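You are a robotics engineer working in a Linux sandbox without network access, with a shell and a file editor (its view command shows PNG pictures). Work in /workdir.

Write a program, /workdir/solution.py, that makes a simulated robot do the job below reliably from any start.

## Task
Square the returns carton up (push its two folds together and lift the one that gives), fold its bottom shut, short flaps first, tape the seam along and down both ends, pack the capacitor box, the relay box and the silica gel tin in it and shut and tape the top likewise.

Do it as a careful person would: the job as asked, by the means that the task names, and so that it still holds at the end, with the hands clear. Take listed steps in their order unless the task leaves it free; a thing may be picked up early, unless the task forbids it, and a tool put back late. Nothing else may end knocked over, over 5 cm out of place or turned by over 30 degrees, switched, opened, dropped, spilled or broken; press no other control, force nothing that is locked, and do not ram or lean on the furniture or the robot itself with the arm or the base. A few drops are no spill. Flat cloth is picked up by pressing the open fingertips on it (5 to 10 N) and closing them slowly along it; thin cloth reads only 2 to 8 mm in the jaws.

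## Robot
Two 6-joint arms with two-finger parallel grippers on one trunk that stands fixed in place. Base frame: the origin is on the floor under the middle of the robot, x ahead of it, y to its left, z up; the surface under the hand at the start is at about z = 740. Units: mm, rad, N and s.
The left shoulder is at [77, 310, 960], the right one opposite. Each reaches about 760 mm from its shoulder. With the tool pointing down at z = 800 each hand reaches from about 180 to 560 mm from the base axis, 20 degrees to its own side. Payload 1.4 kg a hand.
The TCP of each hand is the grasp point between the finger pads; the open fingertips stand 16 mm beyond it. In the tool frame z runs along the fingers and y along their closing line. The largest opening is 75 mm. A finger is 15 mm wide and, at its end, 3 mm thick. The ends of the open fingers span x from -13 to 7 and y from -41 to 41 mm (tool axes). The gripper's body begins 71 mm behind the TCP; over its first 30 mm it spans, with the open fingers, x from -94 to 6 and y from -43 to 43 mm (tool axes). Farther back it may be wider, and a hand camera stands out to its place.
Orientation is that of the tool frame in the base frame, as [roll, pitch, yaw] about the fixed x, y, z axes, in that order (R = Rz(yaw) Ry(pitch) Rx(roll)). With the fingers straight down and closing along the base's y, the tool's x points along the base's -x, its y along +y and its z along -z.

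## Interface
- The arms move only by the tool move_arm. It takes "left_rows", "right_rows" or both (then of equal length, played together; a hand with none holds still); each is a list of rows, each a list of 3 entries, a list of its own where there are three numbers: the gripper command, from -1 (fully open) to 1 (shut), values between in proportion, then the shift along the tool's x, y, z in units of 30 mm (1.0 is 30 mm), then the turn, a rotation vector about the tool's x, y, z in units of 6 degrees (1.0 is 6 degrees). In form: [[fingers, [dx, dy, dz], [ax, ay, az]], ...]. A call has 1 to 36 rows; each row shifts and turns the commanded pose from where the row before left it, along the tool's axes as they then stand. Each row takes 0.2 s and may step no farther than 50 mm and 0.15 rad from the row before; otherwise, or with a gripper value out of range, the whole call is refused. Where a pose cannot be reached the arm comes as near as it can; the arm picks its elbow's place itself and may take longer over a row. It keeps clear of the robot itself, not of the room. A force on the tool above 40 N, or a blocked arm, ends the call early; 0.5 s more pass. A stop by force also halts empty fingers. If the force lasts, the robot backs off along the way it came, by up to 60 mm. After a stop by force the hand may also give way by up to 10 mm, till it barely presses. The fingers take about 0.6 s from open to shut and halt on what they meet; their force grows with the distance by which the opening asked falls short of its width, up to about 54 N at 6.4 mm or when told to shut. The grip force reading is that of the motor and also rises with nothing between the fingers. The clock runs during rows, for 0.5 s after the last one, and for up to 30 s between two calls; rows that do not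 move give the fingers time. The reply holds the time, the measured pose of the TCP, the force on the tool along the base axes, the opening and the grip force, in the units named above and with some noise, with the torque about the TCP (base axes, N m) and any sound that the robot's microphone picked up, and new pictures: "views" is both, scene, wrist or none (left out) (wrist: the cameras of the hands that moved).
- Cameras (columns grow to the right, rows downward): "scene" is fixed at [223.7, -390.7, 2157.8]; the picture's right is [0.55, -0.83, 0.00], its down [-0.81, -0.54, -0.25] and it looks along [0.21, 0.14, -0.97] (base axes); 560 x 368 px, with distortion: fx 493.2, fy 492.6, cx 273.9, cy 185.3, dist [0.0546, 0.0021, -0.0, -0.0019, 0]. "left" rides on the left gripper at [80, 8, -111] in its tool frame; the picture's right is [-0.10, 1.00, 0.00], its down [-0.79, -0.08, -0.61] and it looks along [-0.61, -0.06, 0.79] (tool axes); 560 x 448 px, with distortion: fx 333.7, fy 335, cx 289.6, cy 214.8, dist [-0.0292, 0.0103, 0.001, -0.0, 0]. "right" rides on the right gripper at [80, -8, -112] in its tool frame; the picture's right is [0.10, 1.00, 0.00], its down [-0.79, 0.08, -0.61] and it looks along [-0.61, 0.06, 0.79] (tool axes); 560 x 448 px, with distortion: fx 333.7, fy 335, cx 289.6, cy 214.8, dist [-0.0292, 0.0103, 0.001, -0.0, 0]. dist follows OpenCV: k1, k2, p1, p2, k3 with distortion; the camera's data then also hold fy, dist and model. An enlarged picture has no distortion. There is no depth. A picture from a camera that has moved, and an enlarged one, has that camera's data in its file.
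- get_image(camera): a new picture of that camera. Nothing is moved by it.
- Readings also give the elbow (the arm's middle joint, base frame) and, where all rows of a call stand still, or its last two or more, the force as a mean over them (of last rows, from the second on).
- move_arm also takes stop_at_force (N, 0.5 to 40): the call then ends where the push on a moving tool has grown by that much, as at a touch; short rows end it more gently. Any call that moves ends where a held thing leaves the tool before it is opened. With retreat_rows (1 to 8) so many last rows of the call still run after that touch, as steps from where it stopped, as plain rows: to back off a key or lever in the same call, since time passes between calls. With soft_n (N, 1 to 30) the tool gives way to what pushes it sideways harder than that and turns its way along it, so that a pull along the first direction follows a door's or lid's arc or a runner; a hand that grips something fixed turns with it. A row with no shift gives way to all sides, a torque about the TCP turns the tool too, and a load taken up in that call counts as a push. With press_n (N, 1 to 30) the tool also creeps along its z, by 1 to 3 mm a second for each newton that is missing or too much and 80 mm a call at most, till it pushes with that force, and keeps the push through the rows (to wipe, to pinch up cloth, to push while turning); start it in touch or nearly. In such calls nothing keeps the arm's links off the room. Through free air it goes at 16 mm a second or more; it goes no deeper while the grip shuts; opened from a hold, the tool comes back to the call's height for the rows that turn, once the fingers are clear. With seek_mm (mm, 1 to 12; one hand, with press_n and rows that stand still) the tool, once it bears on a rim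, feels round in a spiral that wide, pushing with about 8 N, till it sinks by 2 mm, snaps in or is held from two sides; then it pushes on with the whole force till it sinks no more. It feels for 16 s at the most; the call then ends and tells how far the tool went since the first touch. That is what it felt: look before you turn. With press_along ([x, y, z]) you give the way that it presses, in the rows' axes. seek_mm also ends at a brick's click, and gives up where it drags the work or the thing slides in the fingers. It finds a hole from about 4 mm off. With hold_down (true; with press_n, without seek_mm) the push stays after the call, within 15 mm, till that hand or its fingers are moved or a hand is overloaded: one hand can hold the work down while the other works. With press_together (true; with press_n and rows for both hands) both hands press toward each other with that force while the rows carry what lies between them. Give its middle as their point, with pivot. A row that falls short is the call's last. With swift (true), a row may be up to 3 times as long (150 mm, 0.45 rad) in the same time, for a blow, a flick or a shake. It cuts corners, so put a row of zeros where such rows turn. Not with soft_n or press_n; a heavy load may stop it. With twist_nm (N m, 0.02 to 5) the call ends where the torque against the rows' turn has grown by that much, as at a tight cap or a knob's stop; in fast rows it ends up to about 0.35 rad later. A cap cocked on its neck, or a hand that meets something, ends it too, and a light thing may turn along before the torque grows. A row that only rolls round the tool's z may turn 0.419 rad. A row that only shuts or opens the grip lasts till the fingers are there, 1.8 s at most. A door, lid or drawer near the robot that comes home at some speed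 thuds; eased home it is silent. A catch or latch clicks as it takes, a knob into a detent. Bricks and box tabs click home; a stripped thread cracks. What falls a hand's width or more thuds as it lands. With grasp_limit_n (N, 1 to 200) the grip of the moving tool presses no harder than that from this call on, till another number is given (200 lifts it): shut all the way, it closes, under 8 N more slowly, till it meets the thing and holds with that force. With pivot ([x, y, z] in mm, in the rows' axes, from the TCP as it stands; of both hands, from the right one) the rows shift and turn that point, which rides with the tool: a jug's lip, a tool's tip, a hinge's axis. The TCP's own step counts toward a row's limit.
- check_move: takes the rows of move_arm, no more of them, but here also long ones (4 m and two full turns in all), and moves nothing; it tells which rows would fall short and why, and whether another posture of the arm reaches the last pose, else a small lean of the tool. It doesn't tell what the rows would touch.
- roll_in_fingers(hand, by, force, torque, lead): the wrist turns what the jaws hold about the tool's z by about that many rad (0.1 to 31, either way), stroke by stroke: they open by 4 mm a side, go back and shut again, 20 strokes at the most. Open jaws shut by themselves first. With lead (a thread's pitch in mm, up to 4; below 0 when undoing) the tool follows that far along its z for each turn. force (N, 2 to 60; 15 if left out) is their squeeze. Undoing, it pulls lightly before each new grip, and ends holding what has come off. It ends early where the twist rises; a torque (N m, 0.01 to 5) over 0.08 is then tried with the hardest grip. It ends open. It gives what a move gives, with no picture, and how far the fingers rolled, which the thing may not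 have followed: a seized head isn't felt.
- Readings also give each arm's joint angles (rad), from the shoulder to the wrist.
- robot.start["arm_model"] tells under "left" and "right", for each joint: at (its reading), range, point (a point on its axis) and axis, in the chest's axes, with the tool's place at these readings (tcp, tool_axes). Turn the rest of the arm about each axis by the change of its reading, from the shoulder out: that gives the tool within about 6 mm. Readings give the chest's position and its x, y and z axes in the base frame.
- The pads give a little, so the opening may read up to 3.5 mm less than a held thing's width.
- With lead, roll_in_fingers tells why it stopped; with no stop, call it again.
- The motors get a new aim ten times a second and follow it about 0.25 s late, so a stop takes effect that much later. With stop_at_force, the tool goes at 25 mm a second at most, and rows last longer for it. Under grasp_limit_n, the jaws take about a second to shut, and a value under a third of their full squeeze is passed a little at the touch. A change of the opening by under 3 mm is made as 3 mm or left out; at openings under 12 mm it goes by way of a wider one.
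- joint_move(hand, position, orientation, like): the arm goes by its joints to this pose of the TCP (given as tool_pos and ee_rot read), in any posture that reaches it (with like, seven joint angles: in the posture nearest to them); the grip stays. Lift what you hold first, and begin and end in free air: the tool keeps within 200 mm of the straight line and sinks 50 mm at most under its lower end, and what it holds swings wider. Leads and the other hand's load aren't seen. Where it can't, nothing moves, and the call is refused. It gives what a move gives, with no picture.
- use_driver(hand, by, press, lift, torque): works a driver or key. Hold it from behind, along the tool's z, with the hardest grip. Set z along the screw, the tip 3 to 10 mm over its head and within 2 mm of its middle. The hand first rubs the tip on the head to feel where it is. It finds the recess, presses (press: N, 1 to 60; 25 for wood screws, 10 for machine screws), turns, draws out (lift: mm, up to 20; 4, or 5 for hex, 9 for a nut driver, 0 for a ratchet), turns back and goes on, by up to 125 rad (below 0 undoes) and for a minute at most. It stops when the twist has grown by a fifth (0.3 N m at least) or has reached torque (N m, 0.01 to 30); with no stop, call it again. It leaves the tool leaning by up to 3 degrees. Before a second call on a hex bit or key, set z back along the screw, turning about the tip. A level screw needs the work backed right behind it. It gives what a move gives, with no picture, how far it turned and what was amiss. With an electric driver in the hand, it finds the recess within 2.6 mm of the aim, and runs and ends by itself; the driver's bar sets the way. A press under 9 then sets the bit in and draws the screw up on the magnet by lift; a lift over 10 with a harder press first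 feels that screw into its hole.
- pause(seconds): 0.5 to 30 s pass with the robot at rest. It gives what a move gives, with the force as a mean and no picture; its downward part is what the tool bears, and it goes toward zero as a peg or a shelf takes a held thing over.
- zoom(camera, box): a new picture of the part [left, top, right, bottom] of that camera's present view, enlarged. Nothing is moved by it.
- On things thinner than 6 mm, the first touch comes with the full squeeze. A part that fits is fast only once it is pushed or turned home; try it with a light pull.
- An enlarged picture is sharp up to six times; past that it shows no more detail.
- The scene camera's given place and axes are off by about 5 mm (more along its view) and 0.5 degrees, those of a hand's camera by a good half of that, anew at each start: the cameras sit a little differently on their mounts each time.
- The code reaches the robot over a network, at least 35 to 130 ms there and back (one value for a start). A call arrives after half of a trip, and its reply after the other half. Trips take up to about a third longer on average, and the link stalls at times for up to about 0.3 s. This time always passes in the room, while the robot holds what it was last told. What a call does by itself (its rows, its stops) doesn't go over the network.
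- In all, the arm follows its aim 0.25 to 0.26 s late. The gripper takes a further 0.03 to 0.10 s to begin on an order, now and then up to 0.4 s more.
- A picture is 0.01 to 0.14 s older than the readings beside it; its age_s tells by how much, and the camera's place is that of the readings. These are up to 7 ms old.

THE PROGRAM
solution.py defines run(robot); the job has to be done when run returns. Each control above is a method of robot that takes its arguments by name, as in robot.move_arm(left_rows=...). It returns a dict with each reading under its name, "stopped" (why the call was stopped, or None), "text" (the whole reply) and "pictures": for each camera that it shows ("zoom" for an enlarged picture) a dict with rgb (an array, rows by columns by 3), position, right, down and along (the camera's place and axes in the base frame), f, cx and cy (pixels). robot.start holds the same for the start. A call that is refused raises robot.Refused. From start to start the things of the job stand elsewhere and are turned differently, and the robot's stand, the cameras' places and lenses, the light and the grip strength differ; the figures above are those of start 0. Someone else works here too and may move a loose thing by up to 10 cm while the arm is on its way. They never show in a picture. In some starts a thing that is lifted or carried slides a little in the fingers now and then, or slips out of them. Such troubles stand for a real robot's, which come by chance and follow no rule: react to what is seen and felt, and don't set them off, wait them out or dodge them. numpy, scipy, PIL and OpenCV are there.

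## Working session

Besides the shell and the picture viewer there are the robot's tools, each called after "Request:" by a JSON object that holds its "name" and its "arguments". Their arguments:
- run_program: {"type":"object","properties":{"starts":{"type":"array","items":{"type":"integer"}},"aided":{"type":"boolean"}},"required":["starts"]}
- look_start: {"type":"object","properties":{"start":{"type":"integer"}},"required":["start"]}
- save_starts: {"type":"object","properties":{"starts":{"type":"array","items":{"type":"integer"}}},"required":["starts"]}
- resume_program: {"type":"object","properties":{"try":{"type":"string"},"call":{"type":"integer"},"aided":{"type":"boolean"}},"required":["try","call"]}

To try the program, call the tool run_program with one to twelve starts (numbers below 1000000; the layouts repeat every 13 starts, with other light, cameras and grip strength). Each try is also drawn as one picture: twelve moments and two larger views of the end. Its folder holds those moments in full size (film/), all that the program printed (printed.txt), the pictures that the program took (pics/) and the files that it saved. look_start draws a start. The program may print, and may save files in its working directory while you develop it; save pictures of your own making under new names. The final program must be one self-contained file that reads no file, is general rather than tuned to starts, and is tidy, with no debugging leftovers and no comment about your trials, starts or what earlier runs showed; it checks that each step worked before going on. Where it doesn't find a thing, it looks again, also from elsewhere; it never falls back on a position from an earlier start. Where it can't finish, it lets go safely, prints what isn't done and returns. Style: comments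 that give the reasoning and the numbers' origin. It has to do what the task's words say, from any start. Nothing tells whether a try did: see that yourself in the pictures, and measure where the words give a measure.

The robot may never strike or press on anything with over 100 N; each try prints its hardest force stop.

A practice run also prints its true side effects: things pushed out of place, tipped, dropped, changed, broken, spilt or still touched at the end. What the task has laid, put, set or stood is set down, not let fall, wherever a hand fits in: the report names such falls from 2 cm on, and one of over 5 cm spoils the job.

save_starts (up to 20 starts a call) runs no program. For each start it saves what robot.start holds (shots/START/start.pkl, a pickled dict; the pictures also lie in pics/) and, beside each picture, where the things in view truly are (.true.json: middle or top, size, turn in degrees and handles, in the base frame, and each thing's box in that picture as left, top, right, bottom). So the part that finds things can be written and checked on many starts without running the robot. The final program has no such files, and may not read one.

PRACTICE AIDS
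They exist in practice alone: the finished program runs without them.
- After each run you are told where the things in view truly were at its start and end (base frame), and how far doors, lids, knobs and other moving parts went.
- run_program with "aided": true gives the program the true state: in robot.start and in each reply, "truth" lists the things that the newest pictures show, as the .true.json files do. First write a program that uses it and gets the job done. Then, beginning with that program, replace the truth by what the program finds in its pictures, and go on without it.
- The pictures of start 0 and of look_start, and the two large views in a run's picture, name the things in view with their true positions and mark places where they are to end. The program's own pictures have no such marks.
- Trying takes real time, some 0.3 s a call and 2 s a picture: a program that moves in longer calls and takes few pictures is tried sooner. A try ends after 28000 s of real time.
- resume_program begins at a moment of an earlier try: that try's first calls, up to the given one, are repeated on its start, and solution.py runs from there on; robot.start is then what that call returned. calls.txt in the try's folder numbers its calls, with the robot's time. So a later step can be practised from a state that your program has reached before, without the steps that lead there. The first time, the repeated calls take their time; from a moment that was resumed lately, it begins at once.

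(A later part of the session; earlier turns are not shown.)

```bash
cd /workdir; cat src/c_things.py src/e_eyes.py
```

```text
# ----------------------------------------------------------------------------- the things
NEAR, RIGHT, FAR, LEFT = range(4)  # the carton's sides, as seen from the robot at a yaw of 0
OPEN, SHUT = (0, 0, 0, 0), (90, 90, 90, 90)
CIRCLE = turn(Z, np.arange(32) * np.pi / 16) @ X


def frame_of(y, z):
    return np.c_[np.cross(y, z), y, z]


def corners(centre, half, R):
    return centre + (np.array(list(itertools.product((-1, 1), repeat=3))) * half) @ R.T


class Carton:
    """The carton, resting on the table with the middle of its walls over (x, y). Its creases
    are 240 and 170 mm apart, its walls 100 mm high, its flaps 85 mm long, its board 4 mm thick.
    At a yaw of 0 its long walls run from left to right (u). pitch: 0 lying with the end to be
    worked on toward the robot, 90 with that end up. skew: the angle between its walls, 2 when
    flat. flaps, under: how far the flaps of that end and of the other one are folded in."""

    def __init__(self, x, y, yaw, pitch=90.0, skew=90.0, flaps=OPEN, under=OPEN):
        self.state = dict(x=x, y=y, yaw=yaw, pitch=pitch, skew=skew, flaps=flaps, under=under)
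        self.__dict__.update(self.state)
        self.u = turn(Z, yaw * DEG) @ -Y
        self.v = np.cross(Z, self.u)
        self.frame = np.c_[self.u, self.v, Z]
        self.axes = turn(self.u, -pitch * DEG) @ np.c_[self.u, Z, -self.v]
        long, short = 120 * self.u, 85 * self.axes @ vec(np.cos(skew * DEG), np.sin(skew * DEG), 0)
        self.creases = np.array([-long - short, long - short, long + short, short - long])
        self.middle = vec(x, y, 0)
        self.middle[2] = TABLE_Z - self.outline()[..., 2].min()

    def but(self, **changes):
        return Carton(**{**self.state, **changes})

    def moved(self, **by):
        return self.but(**{name: self.state[name] + change for name, change in by.items()})

    def off(self, other):
        """How far it is from another pose, with a degree of yaw counted as 4 mm."""
        return np.linalg.norm([self.x - other.x, self.y - other.y, 4 * wrap(self.yaw - other.yaw)])

    def way_to(self, goal, count):
        by = {name: goal.state[name] - self.state[name] for name in ("x", "y", "yaw", "skew")}
        return [self.moved(**{name: t * change for name, change in by.items()}) for t in np.linspace(0, 1, count)]

    def at(self, u, v, height):
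        return vec(self.x, self.y, TABLE_Z + height) + u * self.u + v * self.v

    def flap(self, side, angle=None, end=1):
        """The middle of a flap's hinge, half of that hinge as a vector, the direction from the
        hinge to the flap's free edge, and the normal in which the flap moves as it folds in."""
        a, b = self.creases[side], self.creases[(side + 1) % 4]
        angle = ((self.flaps if end > 0 else self.under)[side] if angle is None else angle) * DEG
        up, inward = end * self.axes[:, 2], np.cross(self.axes[:, 2], unit(b - a))
        # The short flaps hinge one thickness lower, so as to lie under the long ones.
        hinge = self.middle + (a + b) / 2 + (47 if side % 2 else 51) * up - 2 * inward
        return (hinge, (b - a) / 2, np.cos(angle) * up + np.sin(angle) * inward,
                np.cos(angle) * inward - np.sin(angle) * up)

    def boxes(self, without=None):
        """Walls and flaps as boxes; `without` leaves out that side's flap of the working end."""
        boxes = []
        for side in range(4):
            for end in (1, -1):
                hinge, half, out, normal = self.flap(side, end=end)
                size = (2 * np.linalg.norm(half), 4, 85)
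                if (side, end) != (without, 1):
                    boxes.append(box(hinge + 42.5 * out, size, frame_of(normal, out)))
            hinge, _, up, inward = self.flap(side, 0)
            boxes.append(box(hinge - up * ((hinge - self.middle) @ up), (size[0] + 8, 4, 100), frame_of(inward, up)))
        return boxes

    def outline(self):
        return np.array([corners(*b) for b in self.boxes()])

    def well(self):
        """All that is not inside the open carton, up to the height of its flaps."""
        height = self.top() + 83
        return [box(self.at(218 * u, 183 * v, height / 2), (600 - 400 * abs(u), 600 - 400 * abs(v), height), self.frame)
                for u, v in ((1, 0), (-1, 0), (0, 1), (0, -1))]

    def rim(self):
        """Points all over its walls and flaps, some 30 mm apart."""
        flaps = [self.flap(side, end=end) for side in range(4) for end in (1, -1)]
        along = np.linspace(-1, 1, 8)[:, None]
        return np.vstack([hinge + along * half + reach * out for hinge, half, out, _ in flaps for reach in (-25, 0, 30, 60, 85)])

    def top(self):
        """The height of the long flaps' outer faces above the table, once they are shut."""
        return self.middle[2] - TABLE_Z + 53

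    def pinch(self, side, along, slant, flip, askew=0.0, back=0.0):
        """The pose of jaws that hold a flap 64 mm from its hinge and `along` from its middle.
        The fingers point at the hinge, turned by `slant` within the flap's plane and by `askew`
        out of it; `back` draws them off the flap."""
        hinge, half, out, _ = self.flap(side)
        aim, normal = self.flap(side, self.flaps[side] + askew)[2:]
        z = -aim * np.cos(slant * DEG) + unit(half) * np.sin(slant * DEG)
        return hinge + 64 * out + along * unit(half) - back * z, frame_of(flip * normal, z)

    def bent(self, side, angle):
        return self.but(flaps=tuple(angle if i == side else a for i, a in enumerate(self.flaps)))


class Good:
    """One of the things to be packed, by the middle of its top face and its yaw."""
    SIZES = {"capacitor box": vec(110, 54, 42), "relay box": vec(100, 48, 36), "silica gel tin": vec(52, 52, 47)}

    def __init__(self, name, top, yaw):
        self.name, self.top, self.yaw, self.size = name, top, yaw, self.SIZES[name]
        self.round = self.size[0] == self.size[1]

    def moved(self, x=0.0, y=0.0, yaw=0.0):
        return Good(self.name, self.top + vec(x, y, 0), self.yaw + yaw)

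    def boxes(self):
        return [box(self.top - Z * self.size[2] / 2, self.size, turn(Z, self.yaw * DEG))]

    def pose(self, hold, up=0.0):
        """The hand's pose for a hold (heading, lean, side), with the fingertips 24 mm below the top."""
        heading, lean, side = hold
        return self.top + (up - 8) * Z, down(self.yaw + heading, lean, side)

    def balls(self, hold):
        """The good in the tool's frame, once it is held."""
        middles = np.outer((-1, 0, 1), X) * (self.size[0] - self.size[1]) / 2 + (8 - self.size[2] / 2) * Z
        return np.c_[middles @ down(0, hold[1]), [30] * 3]

    def rim(self):
        """Points round the top face, from its middle, and their outward normals, side by side."""
        if self.round:
            return 25.6 * CIRCLE, CIRCLE
        axes, along = turn(Z, self.yaw * DEG), np.linspace(-0.85, 0.85, 8)[:, None]
        sides = [(X, Y), (Y, -X), (-X, -Y), (-Y, X)]
        points = np.vstack([(normal + along * way) * self.size / 2 for normal, way in sides])
        return points @ axes.T, np.repeat([normal for normal, _ in sides], 8, 0) @ axes.T


class Gun:
    """The tape gun. In its own frame x runs from the handle to the head and z is up as it lies
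    on its side; the sizes were measured in the pictures."""
    HUB, HANDLE, ROLLER = vec(33, 11, 27), vec(-90, -17, 0), vec(139, -49, 0)
    BALLS = vec([-138, -17, 0, 20], [-100, -17, 0, 20], [105, -30, 0, 28], [139, -49, 0, 26],
                *[[33 + 30 * x, 11 + 30 * y, 0, 29] for x, y, _ in CIRCLE[::4]])

    def __init__(self, x, y, yaw):
        self.x, self.y, self.yaw = x, y, yaw
        self.centre, self.axes = vec(x, y, TABLE_Z + 29), turn(Z, yaw * DEG)

    def moved(self, x=0.0, y=0.0, yaw=0.0):
        return Gun(self.x + x, self.y + y, self.yaw + yaw)

    def boxes(self):
        parts = ((33, 11, 0), (108, 108, 58)), ((120, -35, 0), (65, 55, 58)), (self.HANDLE, (130, 21, 29))
        return [box(self.centre + self.axes @ middle, size, self.axes) for middle, size in parts]

    def outline(self):
        """Its red parts: the hub of the roll and the handle."""
        return [self.centre + (self.HUB + 36 * CIRCLE) @ self.axes.T, corners(*self.boxes()[2])]

    def pose(self, grasp, up=0.0):
        return self.centre + self.axes @ grasp.at + up * Z, self.axes @ grasp.axes


class Grasp:
    """The hand on the gun's handle, in the gun's frame. The fingers are tilted toward the head,
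    and to the side; facing is 1 with the hand's camera toward the head, and -1 the other way round."""

    def __init__(self, tilt, facing, side=0.0):
        self.at = vec(-62, -17, -2)
        self.axes = turn(X, -side * DEG) @ frame_of(-facing * Y, turn(Y, -tilt * DEG) @ -Z)

    def in_tool(self, points):
        return (points - self.at) @ self.axes

    def balls(self):
        return np.c_[self.in_tool(Gun.BALLS[:, :3]), Gun.BALLS[:, 3]]


class Eyes:
    """Takes pictures and finds the things in them."""

    def __init__(self, arms):
        self.arms = arms
        self.scene = View(arms.robot.start["pictures"]["scene"])
        self.cast = vec(0, 0, 0)
        self.shift = vec(0, 0, 0)  # from where the scene camera sees things to where the hands find them

    def view(self, points=None):
        """The scene camera's picture: all of it, or enlarged round some points."""
        robot = self.arms.robot
        if points is None:
            picture = robot.get_image(camera="scene")["pictures"]["scene"]
        else:
            p = self.scene.pixels(points.reshape(-1, 3) - self.shift)
            low = np.clip(p.min(0), 0, self.scene.size - 50)
            high = np.clip(p.max(0), low + 50, self.scene.size)
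            picture = robot.zoom(camera="scene", box=[int(n) for n in (*low, *high)])["pictures"]["zoom"]
        view = View(picture, self.cast)
        view.position += self.shift
        return self.without_arms(view, 8)

    def without_arms(self, view, margin):
        for hand in HANDS:
            centres, radii = self.arms.balls(hand, inverse(hand, *self.arms.pose(hand))[0])
            view.hidden |= view.drawn([], (centres, radii + margin)) > 0
        return view

    def around(self, centre, radius):
        return self.view(corners(centre, vec(radius, radius, 10), np.eye(3)))

    def about(self, carton, margin, others=()):
        """The carton with a margin round it. Its contents and other things, such as the gun's roll, are left out."""
        view = self.view(carton.outline() + corners(0, vec(margin, margin, 0), np.eye(3))[:, None, None])
        view.hidden |= view.drawn([corners(*b) for b in others]) > view.drawn(carton.outline())
        if carton.under == SHUT:
            view.hidden |= view.drawn([corners(carton.middle - 15 * Z, vec(105, 70, 18), carton.frame)]) > 0
        return view

    def from_hand(self, hand):
        view = View(self.arms.robot.get_image(camera=hand)["pictures"][hand])
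        view.hidden[320:] = True  # the gripper's rail
        return self.without_arms(view, 3)

    def peer(self, hand, target, normal, boxes, distance=150):
        """A hand's picture of a place on a surface, taken as squarely as the arm allows.
        The place comes to lie in the clear part of the picture, just beyond the fingertips."""
        arms, aim = self.arms, vec(-0.3 * distance, 0, distance)
        R = np.array([down(heading, lean, side) for heading in range(-120, 121, 15)
                      for lean in (-15, 0, 15, 30, 45) for side in (0, -20, 20)])
        p = target - R @ aim
        facing = -(R @ unit(aim - vec(80, 0, -111))) @ normal
        room = arms.room(hand, p, R, boxes, -1, arms.balls(OTHER[hand]))
        effort = np.abs(inverse(hand, p, R)[0] - arms.joints(hand)).max(-1)
        best = np.argmax(np.minimum(3 * room, 60) + 40 * facing - 3 * effort)
        arms.travel({hand: (p[best], R[best])}, boxes, {hand: -1})
        return self.from_hand(hand)

    def sight(self, balls, points):
        """For each point, by how much the scene camera's line of sight to it clears the balls."""
        rays = points - self.scene.position
        rays /= np.linalg.norm(rays, axis=-1, keepdims=True)
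        centres = balls[0] - self.scene.position
        aside = np.sqrt(np.maximum((centres ** 2).sum(-1)[..., None] - (centres @ rays.T) ** 2, 0))
        return (aside - balls[1][:, None]).min(-2)

    def make_way(self, points, boxes, hands=HANDS):
        """Parks those hands that hide any of the points, as near by as will do."""
        arms, goals, points = self.arms, {}, points.reshape(-1, 3)
        for hand in hands:
            if (self.sight(arms.balls(hand), points) < 25).any():
                parks = [(shoulder(hand) + turn(Z, bearing * DEG) @ vec(out, 0, up), down(bearing, lean))
                         for bearing in SIDE[hand] * vec(-15, 0, 20, 40, 60, 75)
                         for out, up, lean in ((260, 40, 0), (330, 90, 25))]
                p, R = stack(parks)
                q = inverse(hand, p, R)[0]
                hides = (self.sight(arms.balls(hand, q), points) < 25).mean(-1)
                cramped = arms.room(hand, p, R, boxes) < 10
                goal = parks[np.argmin(1000 * cramped + 30 * hides + np.abs(q - arms.joints(hand)).max(-1))]
                if np.linalg.norm(goal[0] - arms.command[hand][0]) > 1:
                    goals[hand] = goal
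        if goals:
            arms.travel(goals, boxes)

    def line_up(self, place, boxes):
        """The scene camera's given place is off, which shifts things on the table by up to 2 cm.
        Each hand shows it the fingertips over a clear place, and the difference is kept."""
        arms, errors = self.arms, []
        for hand in HANDS:
            ray = place + 60 * SIDE[hand] * Y - self.scene.position
            spot = self.scene.position + ray * (1 + 45 / ray[2])
            R = np.array([down(heading, lean, side) for heading in range(-90, 91, 30)
                          for lean in (-20, 0, 25, 45) for side in (-52, -38, 38, 52)])
            p = spot - R @ FINGERTIP
            centres, radii = arms.balls(hand, inverse(hand, p, R)[0], 1)
            body = slice(2 * len(FINGER_BALLS), None)
            seen = self.sight((centres[:, body], radii[body]), spot[None])[:, 0]
            best = np.argmax(np.minimum(4 * arms.room(hand, p, R, boxes, 1), seen))
            self.make_way(place + grid(np.arange(-120, 121, 40), np.arange(-160, 161, 40), 0), boxes, [OTHER[hand]])
            arms.travel({hand: (p[best], R[best])}, boxes, {hand: 1})
            errors += fingertip_error(self.around(spot, 100), *arms.pose(hand))
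        errors = [error for error in errors if np.linalg.norm(error) < 33]
        if errors:
            self.shift = self.shift + np.mean(errors, 0)
        return errors

    def carton(self, guesses, others, **steps):
        """The carton that fits best, from guesses at its state, with its misfit and the picture.
        Where it is not near the first guess, it is looked for all over the table."""
        steps = dict(x=6, y=6, yaw=3, **steps)
        view = self.about(guesses[0], 70, others)
        best = *fit_outline(view, board_mask(view), guesses[0], steps), view
        if best[1] > 0.18:
            view = self.view()
            x, y, _ = card_patch(view, guesses[0].middle[2] - TABLE_Z).mean(0)
            fits = [fit_outline(view, board_mask(view), guess.but(x=x, y=y).moved(yaw=yaw), steps)
                    for guess in guesses for yaw in (0, -40, 40)]
            guess = min(fits, key=lambda fit: fit[1])[0]
            view = self.about(guess, 50, others)
            best = min(best, (*fit_outline(view, board_mask(view), guess, steps), view), key=lambda fit: fit[1])
        return best

    def flat(self):
        guess = guess_flat(self.view())
        view = self.about(guess, 30)
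        flat, misfit = fit_outline(view, board_mask(view), guess, dict(x=5, y=5, yaw=2))
        return slot_side(view, flat), misfit

    def off_seam(self, carton, roller):
        """How far to the side of the seam the gun's roller is, by the band of tape that runs
        round it. The carton is found in the same picture, so the camera's own error drops out."""
        view = self.view(np.vstack([*carton.outline(), corners(roller, vec(60, 60, 0), np.eye(3))]))
        carton = fit_outline(view, board_mask(view), carton, dict(x=4, y=4, yaw=2))[0]
        middle = roller - carton.v * ((roller - carton.middle) @ carton.v)
        places = middle + grid(np.arange(-9.0, 4), np.arange(-65.0, 66), 0) @ carton.frame.T
        band = np.convolve(view.sample(colours(view)[1], places).mean(0) - 0.3, np.ones(48), "same")
        DEBUG(view, roller, middle + (band.argmax() - 65.5) * carton.v)
        return band.argmax() - 65.5 if band.max() > 15 else (roller - middle) @ carton.v

    def tail(self, hand, carton, boxes):
        """How long a stretch of tape there is on the end wall next to this hand."""
        end = -SIDE[hand] * carton.u
        middle = carton.at(0, 0, carton.top()) + 124 * end
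        view = self.peer(hand, middle - 40 * Z, end, boxes)
        taped = tape_along(view, middle + grid(np.arange(-15.0, 120), np.arange(-60.0, 60), 0) @ [-Z, carton.v, end])
        DEBUG(view, middle)
        return max((len(list(rows)) for tape, rows in itertools.groupby(taped) if tape), default=0)

    def good(self, view, name, others):
        """A good on the table. The best match in the whole picture is checked in an enlarged one;
        if it fails there, the next best is tried. None if none holds."""
        hidden, size = view.hidden.copy(), Good.SIZES[name]
        view.hidden |= view.drawn([corners(*b) for b in others]) > 0
        guess, found = Good(name, vec(490, 70, TABLE_Z + 6 + size[2]), 0), (None, 0.45)
        for _ in range(3):
            rough = match_rim(view, guess, 330, 2.5)[0]
            found = max(found, match_rim(self.around(rough.top, 85), rough, 20, 1.0), key=lambda match: match[1])
            if found[1] > 0.6:
                break
            view.hidden |= view.drawn([corners(*rough.boxes()[0])]) > 0
        view.hidden = hidden
        return found[0]
```

```bash
cd /workdir; cat src/f_job.py
```

```text
# ----------------------------------------------------------------------------- the job
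# Both hands reach all round a carton that stands here, with room for the gun to the right.
WORK_SPOT = vec(455, -185, TABLE_Z)
# The yaws at which the wrists have most room for folding and packing, and for taping.
FOLD_YAW, TAPE_YAW = 11, 39
# The wrist can only hold the gun upright if it has taken it with the camera toward the head,
# and for that the gun has to lie like this.
GUN_READY, TAPING = Gun(430, -530, 50), Grasp(15, 1)


class Bench:
    """What is known about the things on the table, and the ways to look at and shift the carton."""

    def __init__(self, robot):
        self.arms = Arms(robot)
        self.eyes = Eyes(self.arms)
        self.carton = self.table = self.gun = self.gun_home = None
        self.goods = {}  # those still on the table, by name; None for one that has not been found
        self.held = {}  # hand: the thing as it lay when it was picked up, and the hand's hold on it
        self.trial = 0  # how often the present step has failed

    @staticmethod
    def expect(condition, trouble):
        if not condition:
            raise Trouble(trouble)

    def others(self):
        """All that stands on the table besides the carton, as boxes."""
        things = [thing for thing in (self.gun, *self.goods.values()) if thing]
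        held = [thing for thing, _ in self.held.values()]
        return self.table.tall + [b for thing in things if thing not in held for b in thing.boxes()]

    def boxes(self):
        return self.others() + self.carton.boxes()

    def survey(self):
        arms, eyes = self.arms, self.eyes
        unknown = [box((500, 0, TABLE_Z), (600, 1600, 160)), box((850, -100, 880), (400, 800, 280))]
        eyes.make_way(grid(np.arange(260, 720, 50), np.arange(-720, 350, 50)), unknown)
        eyes.cast = colour_cast(eyes.view())
        view = eyes.view()
        self.carton, misfit = eyes.flat()
        if misfit > 0.15:
            raise Trouble("there is no flat carton in sight")
        self.table = Table(view, self.carton)
        for name in ("relay box", "capacitor box", "silica gel tin"):
            self.goods[name] = eyes.good(view, name, self.boxes())
        eyes.line_up(self.free_spot(Carton(0, 0, 0), 50).at(0, 0, 0), self.boxes())
        x, y, _ = eyes.shift
        view.position += eyes.shift
        self.carton = self.carton.moved(x=x, y=y)
        self.goods = {name: good and good.moved(x=x, y=y) for name, good in self.goods.items()}
        self.table = Table(view, self.carton)
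        self.find_gun()

    def find_gun(self):
        """The scene camera may not take in the gun's corner of the table, so the right hand looks."""
        spots = [vec(x, y, TABLE_Z) for x, y in ((500, -600), (480, -480), (430, -700), (590, -560), (370, -570))]
        for spot in ([self.gun.centre] if self.gun else []) + spots:
            gun = find_gun(self.eyes.peer("right", spot, Z, self.boxes(), 190))
            if gun:
                self.gun = gun
                return
        raise Trouble("the tape gun is not to be found")

    def look(self, *other_states, **steps):
        """Finds the carton again, with the hands out of the way."""
        self.eyes.make_way(self.carton.outline(), self.boxes())
        carton, misfit, view = self.eyes.carton([self.carton, *other_states], self.others(), **steps)
        if misfit > 0.3:
            raise Trouble("the carton is not in the shape that it should have")
        self.carton = carton
        self.table.update(view, carton)
        return view

    def still_there(self):
        """Whether the carton is where it was, as far as the arms let it be seen."""
        view = self.eyes.about(self.carton, 45, self.others())
        seen, misfit = fit_outline(view, board_mask(view), self.carton, dict(x=6, y=6))
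        return np.linalg.norm(seen.middle - self.carton.middle) < 12 and misfit < 0.25

    def free_spot(self, carton, margin, spot=WORK_SPOT):
        """This carton at the place nearest to a spot where it is clear of other things."""
        places = spot + grid(np.arange(-30, 41, 5), np.arange(-220, 91, 5), 0).reshape(-1, 3)
        gaps = np.minimum(self.table.gap(places[:, None] + carton.rim() - carton.at(0, 0, 0)).min(-1), margin)
        x, y, _ = places[np.argmax(gaps - 0.15 * np.linalg.norm((places - spot) * vec(2, 1, 0), axis=-1))]
        return carton.but(x=x, y=y)

    def shove_grips(self, way, tried):
        """Two opposite places on the carton's sides, and orientations of the hands, that take it
        as far along a way as the arms can go. Gives {hand: (place, push, orientation)} in the
        carton's frame, and that part of the way. Places that were tried in vain count for less."""
        arms, flat = self.arms, way[0].skew < 35
        half, height = (vec(208, 139), 1.5) if flat else (vec(124, 89 if way[0].pitch else 52), way[0].middle[2] - TABLE_Z + 15)
        stages = [(way[0], 22), *((c, 0) for c in way)]
        obstacles, plans = [self.others() + c.boxes() for c, _ in stages], []
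        for axis, along in itertools.product((0, 1) if flat or way[0].pitch else (0,), (0, -0.4, 0.4, -0.75, 0.75)):
            best = {}
            for hand, sign in itertools.product(HANDS, (-1, 1)):
                push = sign * np.eye(3)[axis]
                where = -push * half[axis] + along * half[1 - axis] * np.eye(3)[1 - axis] + height * Z
                # The fingers slant in toward a wall, so that only their tips touch it.
                R = np.array([turn(np.cross(push, Z), slant * DEG) @ turn(push, lean * DEG) @ down(heading)
                              for slant in ((-8, 12, 35) if flat else (22, 38, 55))
                              for lean in (-25, 0, 25) for heading in range(0, 360, 45)])
                room, score = np.full(len(R), 16.0), np.zeros(len(R))
                for done, ((c, out), boxes) in enumerate(zip(stages, obstacles)):
                    # Beside the flat carton the fingertip comes down on the table, which has to be bare there.
                    if flat and self.table.gap(c.at(*(where - max(out, 8) * push))) < 12:
                        break
                    on = room > 4
                    tool = c.frame @ R[on]
                    p = c.at(*(where - out * push)) + 8 * Z - tool @ FINGERTIP
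                    room[on] = np.minimum(room[on], arms.room(hand, p, tool, boxes, 1))
                    score = np.where(room > 4, done + room / 20, score)
                # A finger's flat side bears on the carton better than its edge.
                pick = np.argmax(score - 0.15 * np.abs(R[:, :, 0] @ push) * (score > 0))
                best[hand, sign] = score[pick], (where, push, R[pick])
            for sign in (-1, 1):
                (a, left), (b, right) = best["left", sign], best["right", -sign]
                grips, part = dict(left=left, right=right), way[:int(min(a, b))]
                if len(part) > 1 and ball_gap(*(
                        arms.balls(h, inverse(h, *stack(tip(h, c.frame @ R, c.at(*where)) for c in part))[0], 1)
                        for h, (where, _, R) in grips.items())).min() > 25:
                    vain = sum(np.allclose(left[0], where) for where in tried)
                    plans.append((min(a, b) * 0.4 ** vain - 0.2 * abs(along), grips, part))
        return max(plans, key=lambda plan: plan[0], default=(0, None, []))[1:]

    def plan_shove(self, goal, tried):
        """Goes straight for the goal; where that gets nowhere, only slides or only turns."""
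        now = self.carton
        for slide, spin in ((1, 1), (1, 0), (0, 1)):
            x, y, yaw = slide * (goal.x - now.x), slide * (goal.y - now.y), spin * wrap(goal.yaw - now.yaw)
            length = np.hypot(x, y) + 4 * abs(yaw)
            way = [now.moved(x=t * x, y=t * y, yaw=t * yaw) for t in np.linspace(0, 1, 2 + int(length / 35))]
            tightest = min(self.table.gap(now.rim()).min(), 0) - 8
            grips, way = self.shove_grips([*itertools.takewhile(lambda c: self.table.gap(c.rim()).min() > tightest, way)], tried)
            if way and length > 8:
                return grips, way
        raise Trouble("the hands cannot get at the carton to shift it")

    def slide(self, grips, way):
        """Takes the carton along a way between two fingertips, which press it with 7.5 N."""
        arms, start = self.arms, way[0]
        flat, extra = start.skew < 35, {hand: 0 * Z for hand in HANDS}

        def poses(c, out=0.0, up=0.0, force=0.0):
            return {h: tip(h, c.frame @ R, c.at(*(where - out * push)) + extra[h] + up * Z, force * c.frame @ push)
                    for h, (where, push, R) in grips.items()}

        arms.travel(poses(start, 20, 22 * flat), self.boxes(), dict(left=1, right=1))
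        if not self.still_there():
            return
        for hand in HANDS if flat else ():
            extra[hand] = (arms.land(hand) - TABLE_Z) * Z
        arms.move(poses(start, 18), poses(start, 4), poses(start, force=7.5), step=6, settle=3)
        if MOCK or all(arms.force(h) @ start.frame @ push < -3 for h, (_, push, _) in grips.items()):
            # Lifted a little, the fingertips don't drag on the mat.
            offsets = {h: arms.point(h) + 3 * flat * Z - start.at(*where) for h, (where, _, _) in grips.items()}
            for self.carton in (*way, way[-1]):
                across = self.carton.frame @ grips["left"][1]
                if not arms.move(poses(self.carton, force=7.5), step=10, swing=0.05):
                    break
                # The soft arms trail by a centimetre or two; that is made up for, but not against each other.
                short = {h: self.carton.at(*grips[h][0]) + offsets[h] - arms.point(h) for h in HANDS}
                for hand in HANDS:
                    change = short[hand] + across * (across @ (short[OTHER[hand]] - short[hand])) / 2
                    extra[hand] = np.clip(extra[hand] + 0.6 * change, -30, 30)
            arms.move(poses(self.carton, force=7.5), step=5)
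        arms.move(poses(self.carton, 10), poses(self.carton, 24, 30 * flat), step=8)

    def shove(self, goal, will_do):
        """Slides the carton toward a goal, in as many goes as it takes until its place will do."""
        tried = []
        while not will_do(self.carton):
            if len(tried) > 5:
                raise Trouble("the carton could not be brought to where the hands can work on it")
            before = self.carton
            grips, way = self.plan_shove(goal, tried)
            self.slide(grips, way)
            self.look()
            if self.carton.off(way[-1]) > 0.6 * before.off(way[-1]):
                tried.append(grips["left"][0])

    def bring(self, yaw, near):
        goal = self.free_spot(self.carton.but(yaw=yaw), 25)
        self.shove(goal, lambda carton: carton.off(goal) < near)
```

```bash
cd /workdir; cat src/g_folding.py
```

```text
class Folding(Bench):
    """Squares the carton up, folds its flaps and turns it over."""

    def square_up(self):
        if self.carton.skew < 35:
            self.shove(self.opening_spot(), lambda flat: self.opening_room(flat)[0] > 7)
            flat = self.carton
            self.lift_fold(30 if self.trial else 27)
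            self.look(flat, skew=8)
        if self.carton.skew < 35:
            self.carton = self.eyes.flat()[0]
            raise Trouble("the carton's fold did not give")

    def opening_room(self, flat):
        """The room for opening the flat carton where it lies, and the left hand's lean and slant."""
        arms, others = self.arms, self.others()
        landings = np.array([flat.at(u, 0, 0) for u in (-235, -215, 215, 235)])
        bare = min(self.table.gap(landings).min() - 8, self.table.gap(flat.rim() - 15 * flat.u).min() + 14)
        if bare < 5 or abs(flat.yaw - 5) > 27:
            return min(bare, 0), None
        right = arms.least_room("right", [tip("right", down(flat.yaw, lean, side), flat.at(u, 0, height)) for u, height, lean, side in (
            (230, 10, 10, -10), (140, 20, 10, -10), (110, 140, 24, -15), (-50, 145, 32, -15))], others, 1)
        ways = list(itertools.product((5, 15, 25, 35), (-33, -42)))
        rooms = np.min([arms.room("left", *stack(tip("left", down(flat.yaw, lean, min(side, slant)), flat.at(u, 0, 8))
                                                for lean, side in ways), others, 1)
                        for u, slant in ((-245, 0), (-200, 0), (-228, -48))], 0)
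        best = np.argmax(np.minimum(rooms, 16))
        return min(bare, right, rooms[best]), ways[best]

    def opening_spot(self):
        """A place near the work spot where the flat carton can be opened even if it lies 2 cm off."""
        best = -np.inf, None
        for yaw in (2, 12, -8):
            flats = [[self.carton.but(x=x, y=y, yaw=yaw) for x in range(320, 501, 20)] for y in range(-420, -119, 20)]
            rooms = np.float32([[min(self.opening_room(flat)[0], 14) for flat in row] for row in flats])
            scores = (rooms + cv2.erode(rooms, np.ones((3, 3)))).ravel()
            best = max(best, *((score - 0.03 * np.linalg.norm(flat.at(-60, 0, 0) - WORK_SPOT), flat)
                               for score, flat in zip(scores, sum(flats, []))), key=lambda spot: spot[0])
            if best[0] > 24:
                break
        return best[1]

    def lift_fold(self, hardest):
        """The left fingertip stands against the left fold. The right one pushes the other fold toward
        it and lifts. The walls buckle under some 20 N, and that fold swings up on its 170 mm wall."""
        arms, flat, u = self.arms, self.carton, self.carton.u
        pad = vec(-3, 5, 6)
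        folds = {"left": flat.at(-226, 0, 1), "right": flat.at(225, 0, 0)}
        lean, side = self.opening_room(flat)[1]

        def poses(force, inward=0.0, up=10.0, angle=0.0, hold=1):
            # The right finger overhangs a little: it then bears on the upper wall, which buckles soonest.
            R = down(flat.yaw, np.interp(angle, (10, 90), (10, 32)), np.interp(angle, (10, 60), (-10, -15)))
            held = down(flat.yaw, lean, np.interp(angle, (60, 105), (side, -48)))
            push = unit((inward - 410) * u - up * Z)
            return {"left": tip("left", held, folds["left"], 0.85 * force * u - hold * max(3.5, 0.3 * force) * Z),
                    "right": place("right", R, pad, folds["right"] - inward * u + up * Z, force * push)}

        def arc(angle):
            # The toggle's push falls off quickly as the wall rises.
            force = np.interp(angle, (8, 12, 20, 30, 45, 75), (hardest, 15, 9, 7, 5, 3))
            return poses(force, 170 - 167 * np.cos(angle * DEG), 3 + 169 * np.sin(angle * DEG), angle)

        def apart(out, up):
            return {h: (p - out * SIDE[h] * u + up * Z, R) for h, (p, R) in poses(0, hold=0).items()}

        def span():
            return np.linalg.norm(arms.point("right", pad) - arms.point("left"))

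        arms.travel(apart(0, 22), self.boxes(), dict(left=1, right=1))
        if not self.still_there():
            return
        for hand in HANDS:
            folds[hand] = folds[hand] + (arms.land(hand) - TABLE_Z) * Z
        # The slanted left finger would dig into the mat if it slid, so the carton is pushed up to it.
        arms.move(apart(0, 0), poses(3, 20), poses(5, 38), poses(11, 38), step=5, settle=3)
        gave, before = min(arms.force(h) @ u * -SIDE[h] for h in HANDS) > 4.5, span()
        for hand, point in (("left", FINGERTIP), ("right", pad)):
            folds[hand] = folds[hand] + u * ((arms.point(hand, point) - folds[hand]) @ u)
        # The folds of a carton that has not opened stay as far apart; at 40 degrees they are 23 mm closer.
        gave = (gave and arms.move(poses(13, 0, 22), poses(16, 0, 30), poses(hardest, 0, 32), step=3, settle=2)
                and arms.move(*[arc(angle) for angle in (*np.arange(10.5, 21, 1.5), *range(22, 41, 3))], step=12)
                and 11 < before - span() < 45)
        if gave or MOCK:
            # A crease keeps some 60 % of a bend that is held, so the walls are taken beyond square.
            arms.move(*[arc(angle) for angle in range(43, 119, 3)], step=12)
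            arms.wait(5)
            arms.move(*[arc(angle) for angle in range(113, 69, -4)], step=10)
            arms.move({"left": arms.shifted("left", -20 * u + 25 * Z), "right": arms.shifted("right", 70 * u + 10 * Z)}, step=10)
            self.carton = flat.moved(x=-62 * u[0], y=-62 * u[1]).but(skew=66)
        else:
            arms.move(poses(0, 0, 20, hold=0), apart(22, 40), step=10)

    def take_flaps(self, grips):
        """Pinches flaps of the working end ({hand: arguments of Carton.pinch})."""
        arms = self.arms
        arms.travel({h: self.carton.pinch(*grip, back=52) for h, grip in grips.items()},
                    self.boxes(), dict.fromkeys(grips, -0.5))
        self.expect(self.still_there(), "the carton has been moved")
        self.expect(arms.move({h: self.carton.pinch(*grip) for h, grip in grips.items()}, step=12), "a finger met a flap's edge")
        arms.fingers(dict.fromkeys(grips, 1), 4, grasp_limit_n=45)
        self.mind_flaps(grips)

    def mind_flaps(self, hands):
        self.expect(all(1 < self.arms.width(hand) < 8 for hand in hands), "a flap is not in the jaws")

    def leave_flaps(self, hands):
        arms = self.arms
        self.mind_flaps(hands)
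        arms.fingers(dict.fromkeys(hands, 0.2))
        arms.move({h: arms.shifted(h, -58 * arms.command[h][1][:, 2]) for h in hands}, step=15)

    def twist(self, farthest):
        """Takes the open sleeve by both long flaps and draws them past each other, to bend its creases
        beyond square. On the way it is carried to the work spot, just clear of the table."""
        arms, now = self.arms, self.carton
        twisted, square = (self.free_spot(now.but(yaw=FOLD_YAW, skew=skew), 25) for skew in (farthest, 90))
        there, back = now.way_to(twisted, 6), twisted.way_to(square, 5)
        stages = [(now, 52), *((c, 0) for c in there + back), (square, 52)]
        grips = {}
        # Pulled apart near two opposite corners, the sleeve has no wish to turn. A flap may
        # be bent by up to 14 degrees, which eases the wrist, and it still springs back.
        for hand, side, askews in (("left", FAR, (0, 12)), ("right", NEAR, (0, -13))):
            options = list(itertools.product([side], (0, 30, 60, 85, 100), range(-75, 46, 15), (1, -1), askews))
            rooms = np.min([arms.room(hand, *stack(c.pinch(*grip, back=out) for grip in options),
                                      self.others() + c.boxes(side), 0) for c, out in stages], 0)
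            grips[hand] = options[np.argmax(np.minimum(rooms, 15) + np.abs(options) @ vec(0, 0.05, -0.02, 0, -0.1))]
            print("   grip", grips[hand], rooms.max())

        def poses(carton, up=5.0):
            return {h: (p + up * Z, R) for h in HANDS for p, R in [carton.pinch(*grips[h])]}

        self.take_flaps(grips)
        arms.move(*map(poses, there), step=12, swing=0.07)
        arms.wait(12)
        arms.move(*map(poses, back), poses(square, 0), step=12, swing=0.07)
        self.carton = square
        self.leave_flaps(HANDS)
        self.look(now, skew=8)

    def true_up(self):
        """The creases spring back by some 35 degrees. A sleeve that is left askew by over 15 degrees
        collapses when its flaps are pushed."""
        if abs(self.carton.skew - 90) > 7:
            self.twist(90 + np.sign(90 - self.carton.skew) * (35 + 6 * self.trial))
        self.expect(abs(self.carton.skew - 90) < 7 + 2 * self.trial, "the carton does not stay square")

    def stand_up(self):
        """Lifts the near end by its upper flap. The far lower edge slides in until the carton's
        weight is over it; from there on the carton turns about that edge."""
        arms, lying = self.arms, self.carton
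        if lying.pitch > 45:
            return
        upright = self.free_spot(lying.but(pitch=90, yaw=FOLD_YAW, skew=max(lying.skew, 70)), 25)
        edge = lying.but(pitch=45).outline()[..., 2].argmin()
        start, end = (c.outline().reshape(-1, 3)[edge] for c in (lying, upright))
        way = []
        for pitch in (0, 12, 24, 36, 48, 58, 68, 78, 87):
            t = min(pitch / 58, 1)
            c = lying.but(pitch=pitch, yaw=lying.yaw + t * (FOLD_YAW - lying.yaw), skew=lying.skew + t * (upright.skew - lying.skew))
            x, y, _ = start + t * (end - start) - c.outline().reshape(-1, 3)[edge]
            # The flap bends a little on the way, which spares the wrist a third of the turn.
            way.append(c.moved(x=x, y=y).bent(FAR, np.interp(pitch, (0, 12, 75, 87), (-15, -5, 7, 19))))

        stages = [(c, 0) for c in way[::2]] + [(way[0], 52), (way[-1], 52)]
        grips = list(itertools.product(range(-60, 91, 30), range(-60, 61, 15), (1, -1)))
        rooms = np.array([np.min([arms.room(hand, *stack(c.pinch(FAR, *grip, back=back) for grip in grips),
                                            self.others() + c.boxes(FAR), 0) for c, back in stages], 0) for hand in HANDS])
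        # Held in the middle and straight on, the carton is least inclined to twist.
        hand, grip = np.unravel_index(np.argmax(np.minimum(rooms, 22) - np.abs(grips) @ vec(0.1, 0.12, 0)), rooms.shape)
        print("   grip", HANDS[hand], grips[grip], rooms[hand, grip], upright.middle)
        hand, grip = HANDS[hand], grips[grip]
        self.eyes.make_way(np.array([c.outline() for c in way]), self.boxes(), [OTHER[hand]])
        self.take_flaps({hand: (FAR, *grip, -15)})
        # Carried a little high, the lower edge slides without catching on the mat.
        poses = [c.pinch(FAR, *grip) for c in (*way[1:], way[-1])]
        arms.move(*[{hand: (p + up * Z, R)} for (p, R), up in zip(poses, (3, 8, 12, 12, 12, 12, 10, 6, 0))], step=15)
        self.carton = upright
        self.leave_flaps([hand])
        self.look(lying, skew=8)
        self.expect(self.carton.pitch > 45, "the carton did not stand up")

    def fold_short_flaps(self):
        """A fingertip on each short flap pushes it in beyond square, so that it stays nearly shut.
        Pushing off the middle, toward the sharp corners, squares a skewed carton on the way."""
        self.bring(FOLD_YAW, 45)
        arms, carton = self.arms, self.carton
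        # Over the goods there is room for 115 degrees: the flap's edge then comes down to 64 mm.
        farthest = 115 if carton.under == SHUT else 125
        aside = np.clip(0.7 * (90 - carton.skew), -19, 19)

        @functools.cache
        def state(angle):
            return carton.but(skew=np.interp(angle, (0, 25), (carton.skew, 90))).bent(LEFT, angle).bent(RIGHT, angle)

        def pose(hand, heading, tilt, slant, angle, off=3.0):
            hinge, half, out, normal = state(angle).flap(LEFT if hand == "left" else RIGHT)
            R = (turn(carton.v, -SIDE[hand] * np.interp(angle, (20, 90), (30, slant)) * DEG)
                 @ turn(carton.u, tilt * DEG) @ down(carton.yaw - heading * SIDE[hand]))
            return tip(hand, R, hinge + 66 * out - off * normal + aside * unit(half))

        ways = {}
        for hand in HANDS:
            other_half = box(carton.at(200 * SIDE[hand], 0, 300), (400, 600, 600), carton.frame)
            ways[hand] = arms.easiest(
                hand, itertools.product((90, 75, 105, 60, 45, 30), (10, 20, 0, 30), (20, 10, 30, 40)),
                lambda way: [pose(hand, *way, *at) for at in ((0, 45), (30,), (65, 30), (90,), (farthest,))],
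                self.others() + state(farthest).boxes() + [other_half], 1, 12)
            print("   grip", ways[hand], arms.least_room(hand, [pose(hand, *ways[hand], *at) for at in ((0, 45), (30,), (65, 30), (90,), (farthest,))], self.others() + state(farthest).boxes() + [other_half], 1))

        def poses(angle, off=3.0):
            return {h: pose(h, *ways[h], angle, off) for h in HANDS}

        arms.travel(poses(0, 45), self.boxes(), dict(left=1, right=1))
        self.expect(self.still_there(), "the carton has been moved")
        self.expect(arms.move(*[poses(angle) for angle in np.linspace(0, farthest, 14)], step=7), "a short flap is blocked")
        arms.wait(20)
        arms.move(*[poses(angle) for angle in np.linspace(farthest, 65, 5)], poses(65, 30), step=12)
        self.carton = state(75)
        view = self.look(skew=5)
        self.expect(is_folded(view, self.carton, LEFT) and is_folded(view, self.carton, RIGHT), "a short flap stands open")

    def fold_long_flap(self, side):
        """The left hand takes a long flap by its left corner and bends it in. For the first one,
        the right hand holds the short flaps down with the back of its fingers meanwhile."""
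        if self.carton.flaps[side]:
            return
        self.bring(FOLD_YAW, 30 if side == FAR and self.carton.under == SHUT else 45)
        arms, carton, s = self.arms, self.carton, 1 if side == FAR else -1
        grip = (103 * s, -74 * s, -s)

        def bend(angles, lower=4.0):
            poses = [carton.bent(side, angle).pinch(side, *grip) for angle in angles]
            # The last few degrees may be more than the wrist can do.
            arms.move(*[{"left": (p - lower * Z, R)} for i, (p, R) in enumerate(poses)
                        if i < 2 or inverse("left", p - lower * Z, R)[1] > 0.005], step=12)

        def back_of_fingers(heading, height):
            # Leaning by 39 degrees, the fingers' sloping backs lie level across both flaps.
            R = down(carton.yaw + heading, 39, 0, 180)
            return place("right", R, vec(-53, 0, -25), carton.at(0, -38, carton.top() - 6 + height))

        self.take_flaps({"left": (side, *grip)})
        if side == FAR:
            swept = [b for angle in (0, 16, 32, 48) for b in carton.bent(FAR, angle).boxes()[6:7]]
            heading = arms.easiest("right", range(92, 50, -6), lambda o: [back_of_fingers(o, up) for up in (48, -12)],
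                                   self.others() + swept, 1, 15)
            arms.travel({"right": back_of_fingers(heading, 48)}, self.boxes(), {"right": 1})
            arms.move({"right": back_of_fingers(heading, -12)}, step=7)
            bend(range(8, 49, 8))
            arms.move({"right": back_of_fingers(heading, 45)}, step=10)
            arms.travel({"right": (carton.at(170, -20, carton.top() + 50), down(carton.yaw + 30, 25))},
                        self.others() + carton.bent(side, 48).boxes())
            bend((56, 64, *range(71, 87, 3)))
        else:
            bend((*range(8, 81, 8), 86))
        arms.wait(12)
        bend((75, 65, 55, 50), 0)
        self.leave_flaps(["left"])
        self.carton = carton.bent(side, 47).bent(LEFT, 88).bent(RIGHT, 88)
        self.look(skew=3)

    def tip_over(self):
        """Lifts the carton between two fingertips, which press its end walls near the open end and
        off their middle. As the wrists turn, its weight swings that end toward the robot and up, to
        within some 30 degrees of upright. It is then set on its lowest edge and rolled down flat."""
        arms, before, u = self.arms, self.carton, self.carton.u
        after = self.free_spot(before.but(pitch=90), 25)
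        start, end = (c.middle + c.axes @ vec(0, 18, 32) for c in (before, after))
        end, edge = end - 6 * Z, after.at(0, -89, -6)
        rolling = [edge + turn(u, back * DEG) @ (end - edge) for back in (48, 36, 24, 12, 0)]
        clear = 15 + np.linalg.norm((before.outline() - start) @ np.c_[before.v, Z], axis=-1).max()
        first, last = (vec(x, y, TABLE_Z + clear) for x, y, _ in (start, rolling[0]))
        way = [*((first + t * (last - first), t) for t in np.linspace(0, 1, 5)), *((where, 1) for where in rolling)]
        stages = [(start, 0, 24), (start, 0, 0), *((where, t, 0) for where, t in way[::2]), (end, 1, 0), (end, 1, 28)]
        obstacles = self.others() + [box((start + end) / 2, (248, 400, 500), before.frame)]

        def pose(hand, stance, where, t, out, force=0.0):
            heading, slant, at_first, at_last = stance
            R = (turn(u, (at_first + t * (at_last - at_first)) * DEG) @ turn(before.v, -SIDE[hand] * slant * DEG)
                 @ down(before.yaw + heading))
            return tip(hand, R, where - SIDE[hand] * (124 + out) * u, force * SIDE[hand] * u if force else None)

        stances = {}
        for hand in HANDS:
            options = [(heading, slant, at_last + by, at_last) for heading in range(0, 360, 45) for slant in (22, 38, 55)
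                       for by in (90, 75, 60, 40) for at_last in (-30, -15, 0, 15)]
            rooms = np.min([arms.room(hand, *stack(pose(hand, stance, *stage) for stance in options), obstacles, 1)
                            for stage in stages], 0)
            stances[hand] = options[np.argmax(np.minimum(rooms, 10) + np.array(options) @ vec(0, -0.02, 0.1, -0.1))]
            print("   grip", stances[hand], rooms[options.index(stances[hand])])

        def poses(*stage):
            return {h: pose(h, stances[h], *stage) for h in HANDS}

        arms.travel(poses(*stages[0]), self.boxes(), dict(left=1, right=1))
        self.expect(self.still_there(), "the carton has been moved")
        arms.move(poses(start, 0, 4), poses(start, 0, 0, 8), step=6, settle=3)
        self.expect(MOCK or all(arms.force(h) @ u * -SIDE[h] > 3 for h in HANDS), "the fingertips missed the carton")
        arms.move(*[poses(*stage, 0, 8) for stage in way[:5]], step=10, swing=0.07, settle=3)
        arms.move(*[poses(*stage, 0, 8) for stage in way[5:]], step=8, settle=2)
        arms.move(poses(end, 1, 10), poses(*stages[-1]), step=5)
        self.carton = after

    def turn_over(self):
        if self.carton.flaps == SHUT:
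            self.carton = self.carton.but(pitch=-90, flaps=OPEN, under=SHUT)
        for _ in range(4):
            pitch = pitch_of(self.look(), self.carton)
            if pitch != self.carton.pitch:
                self.carton = self.carton.but(pitch=pitch)
                self.look()
            if pitch == 90:
                return
            self.bring(FOLD_YAW, 50)
            self.tip_over()
        raise Trouble("the carton did not turn over")
```

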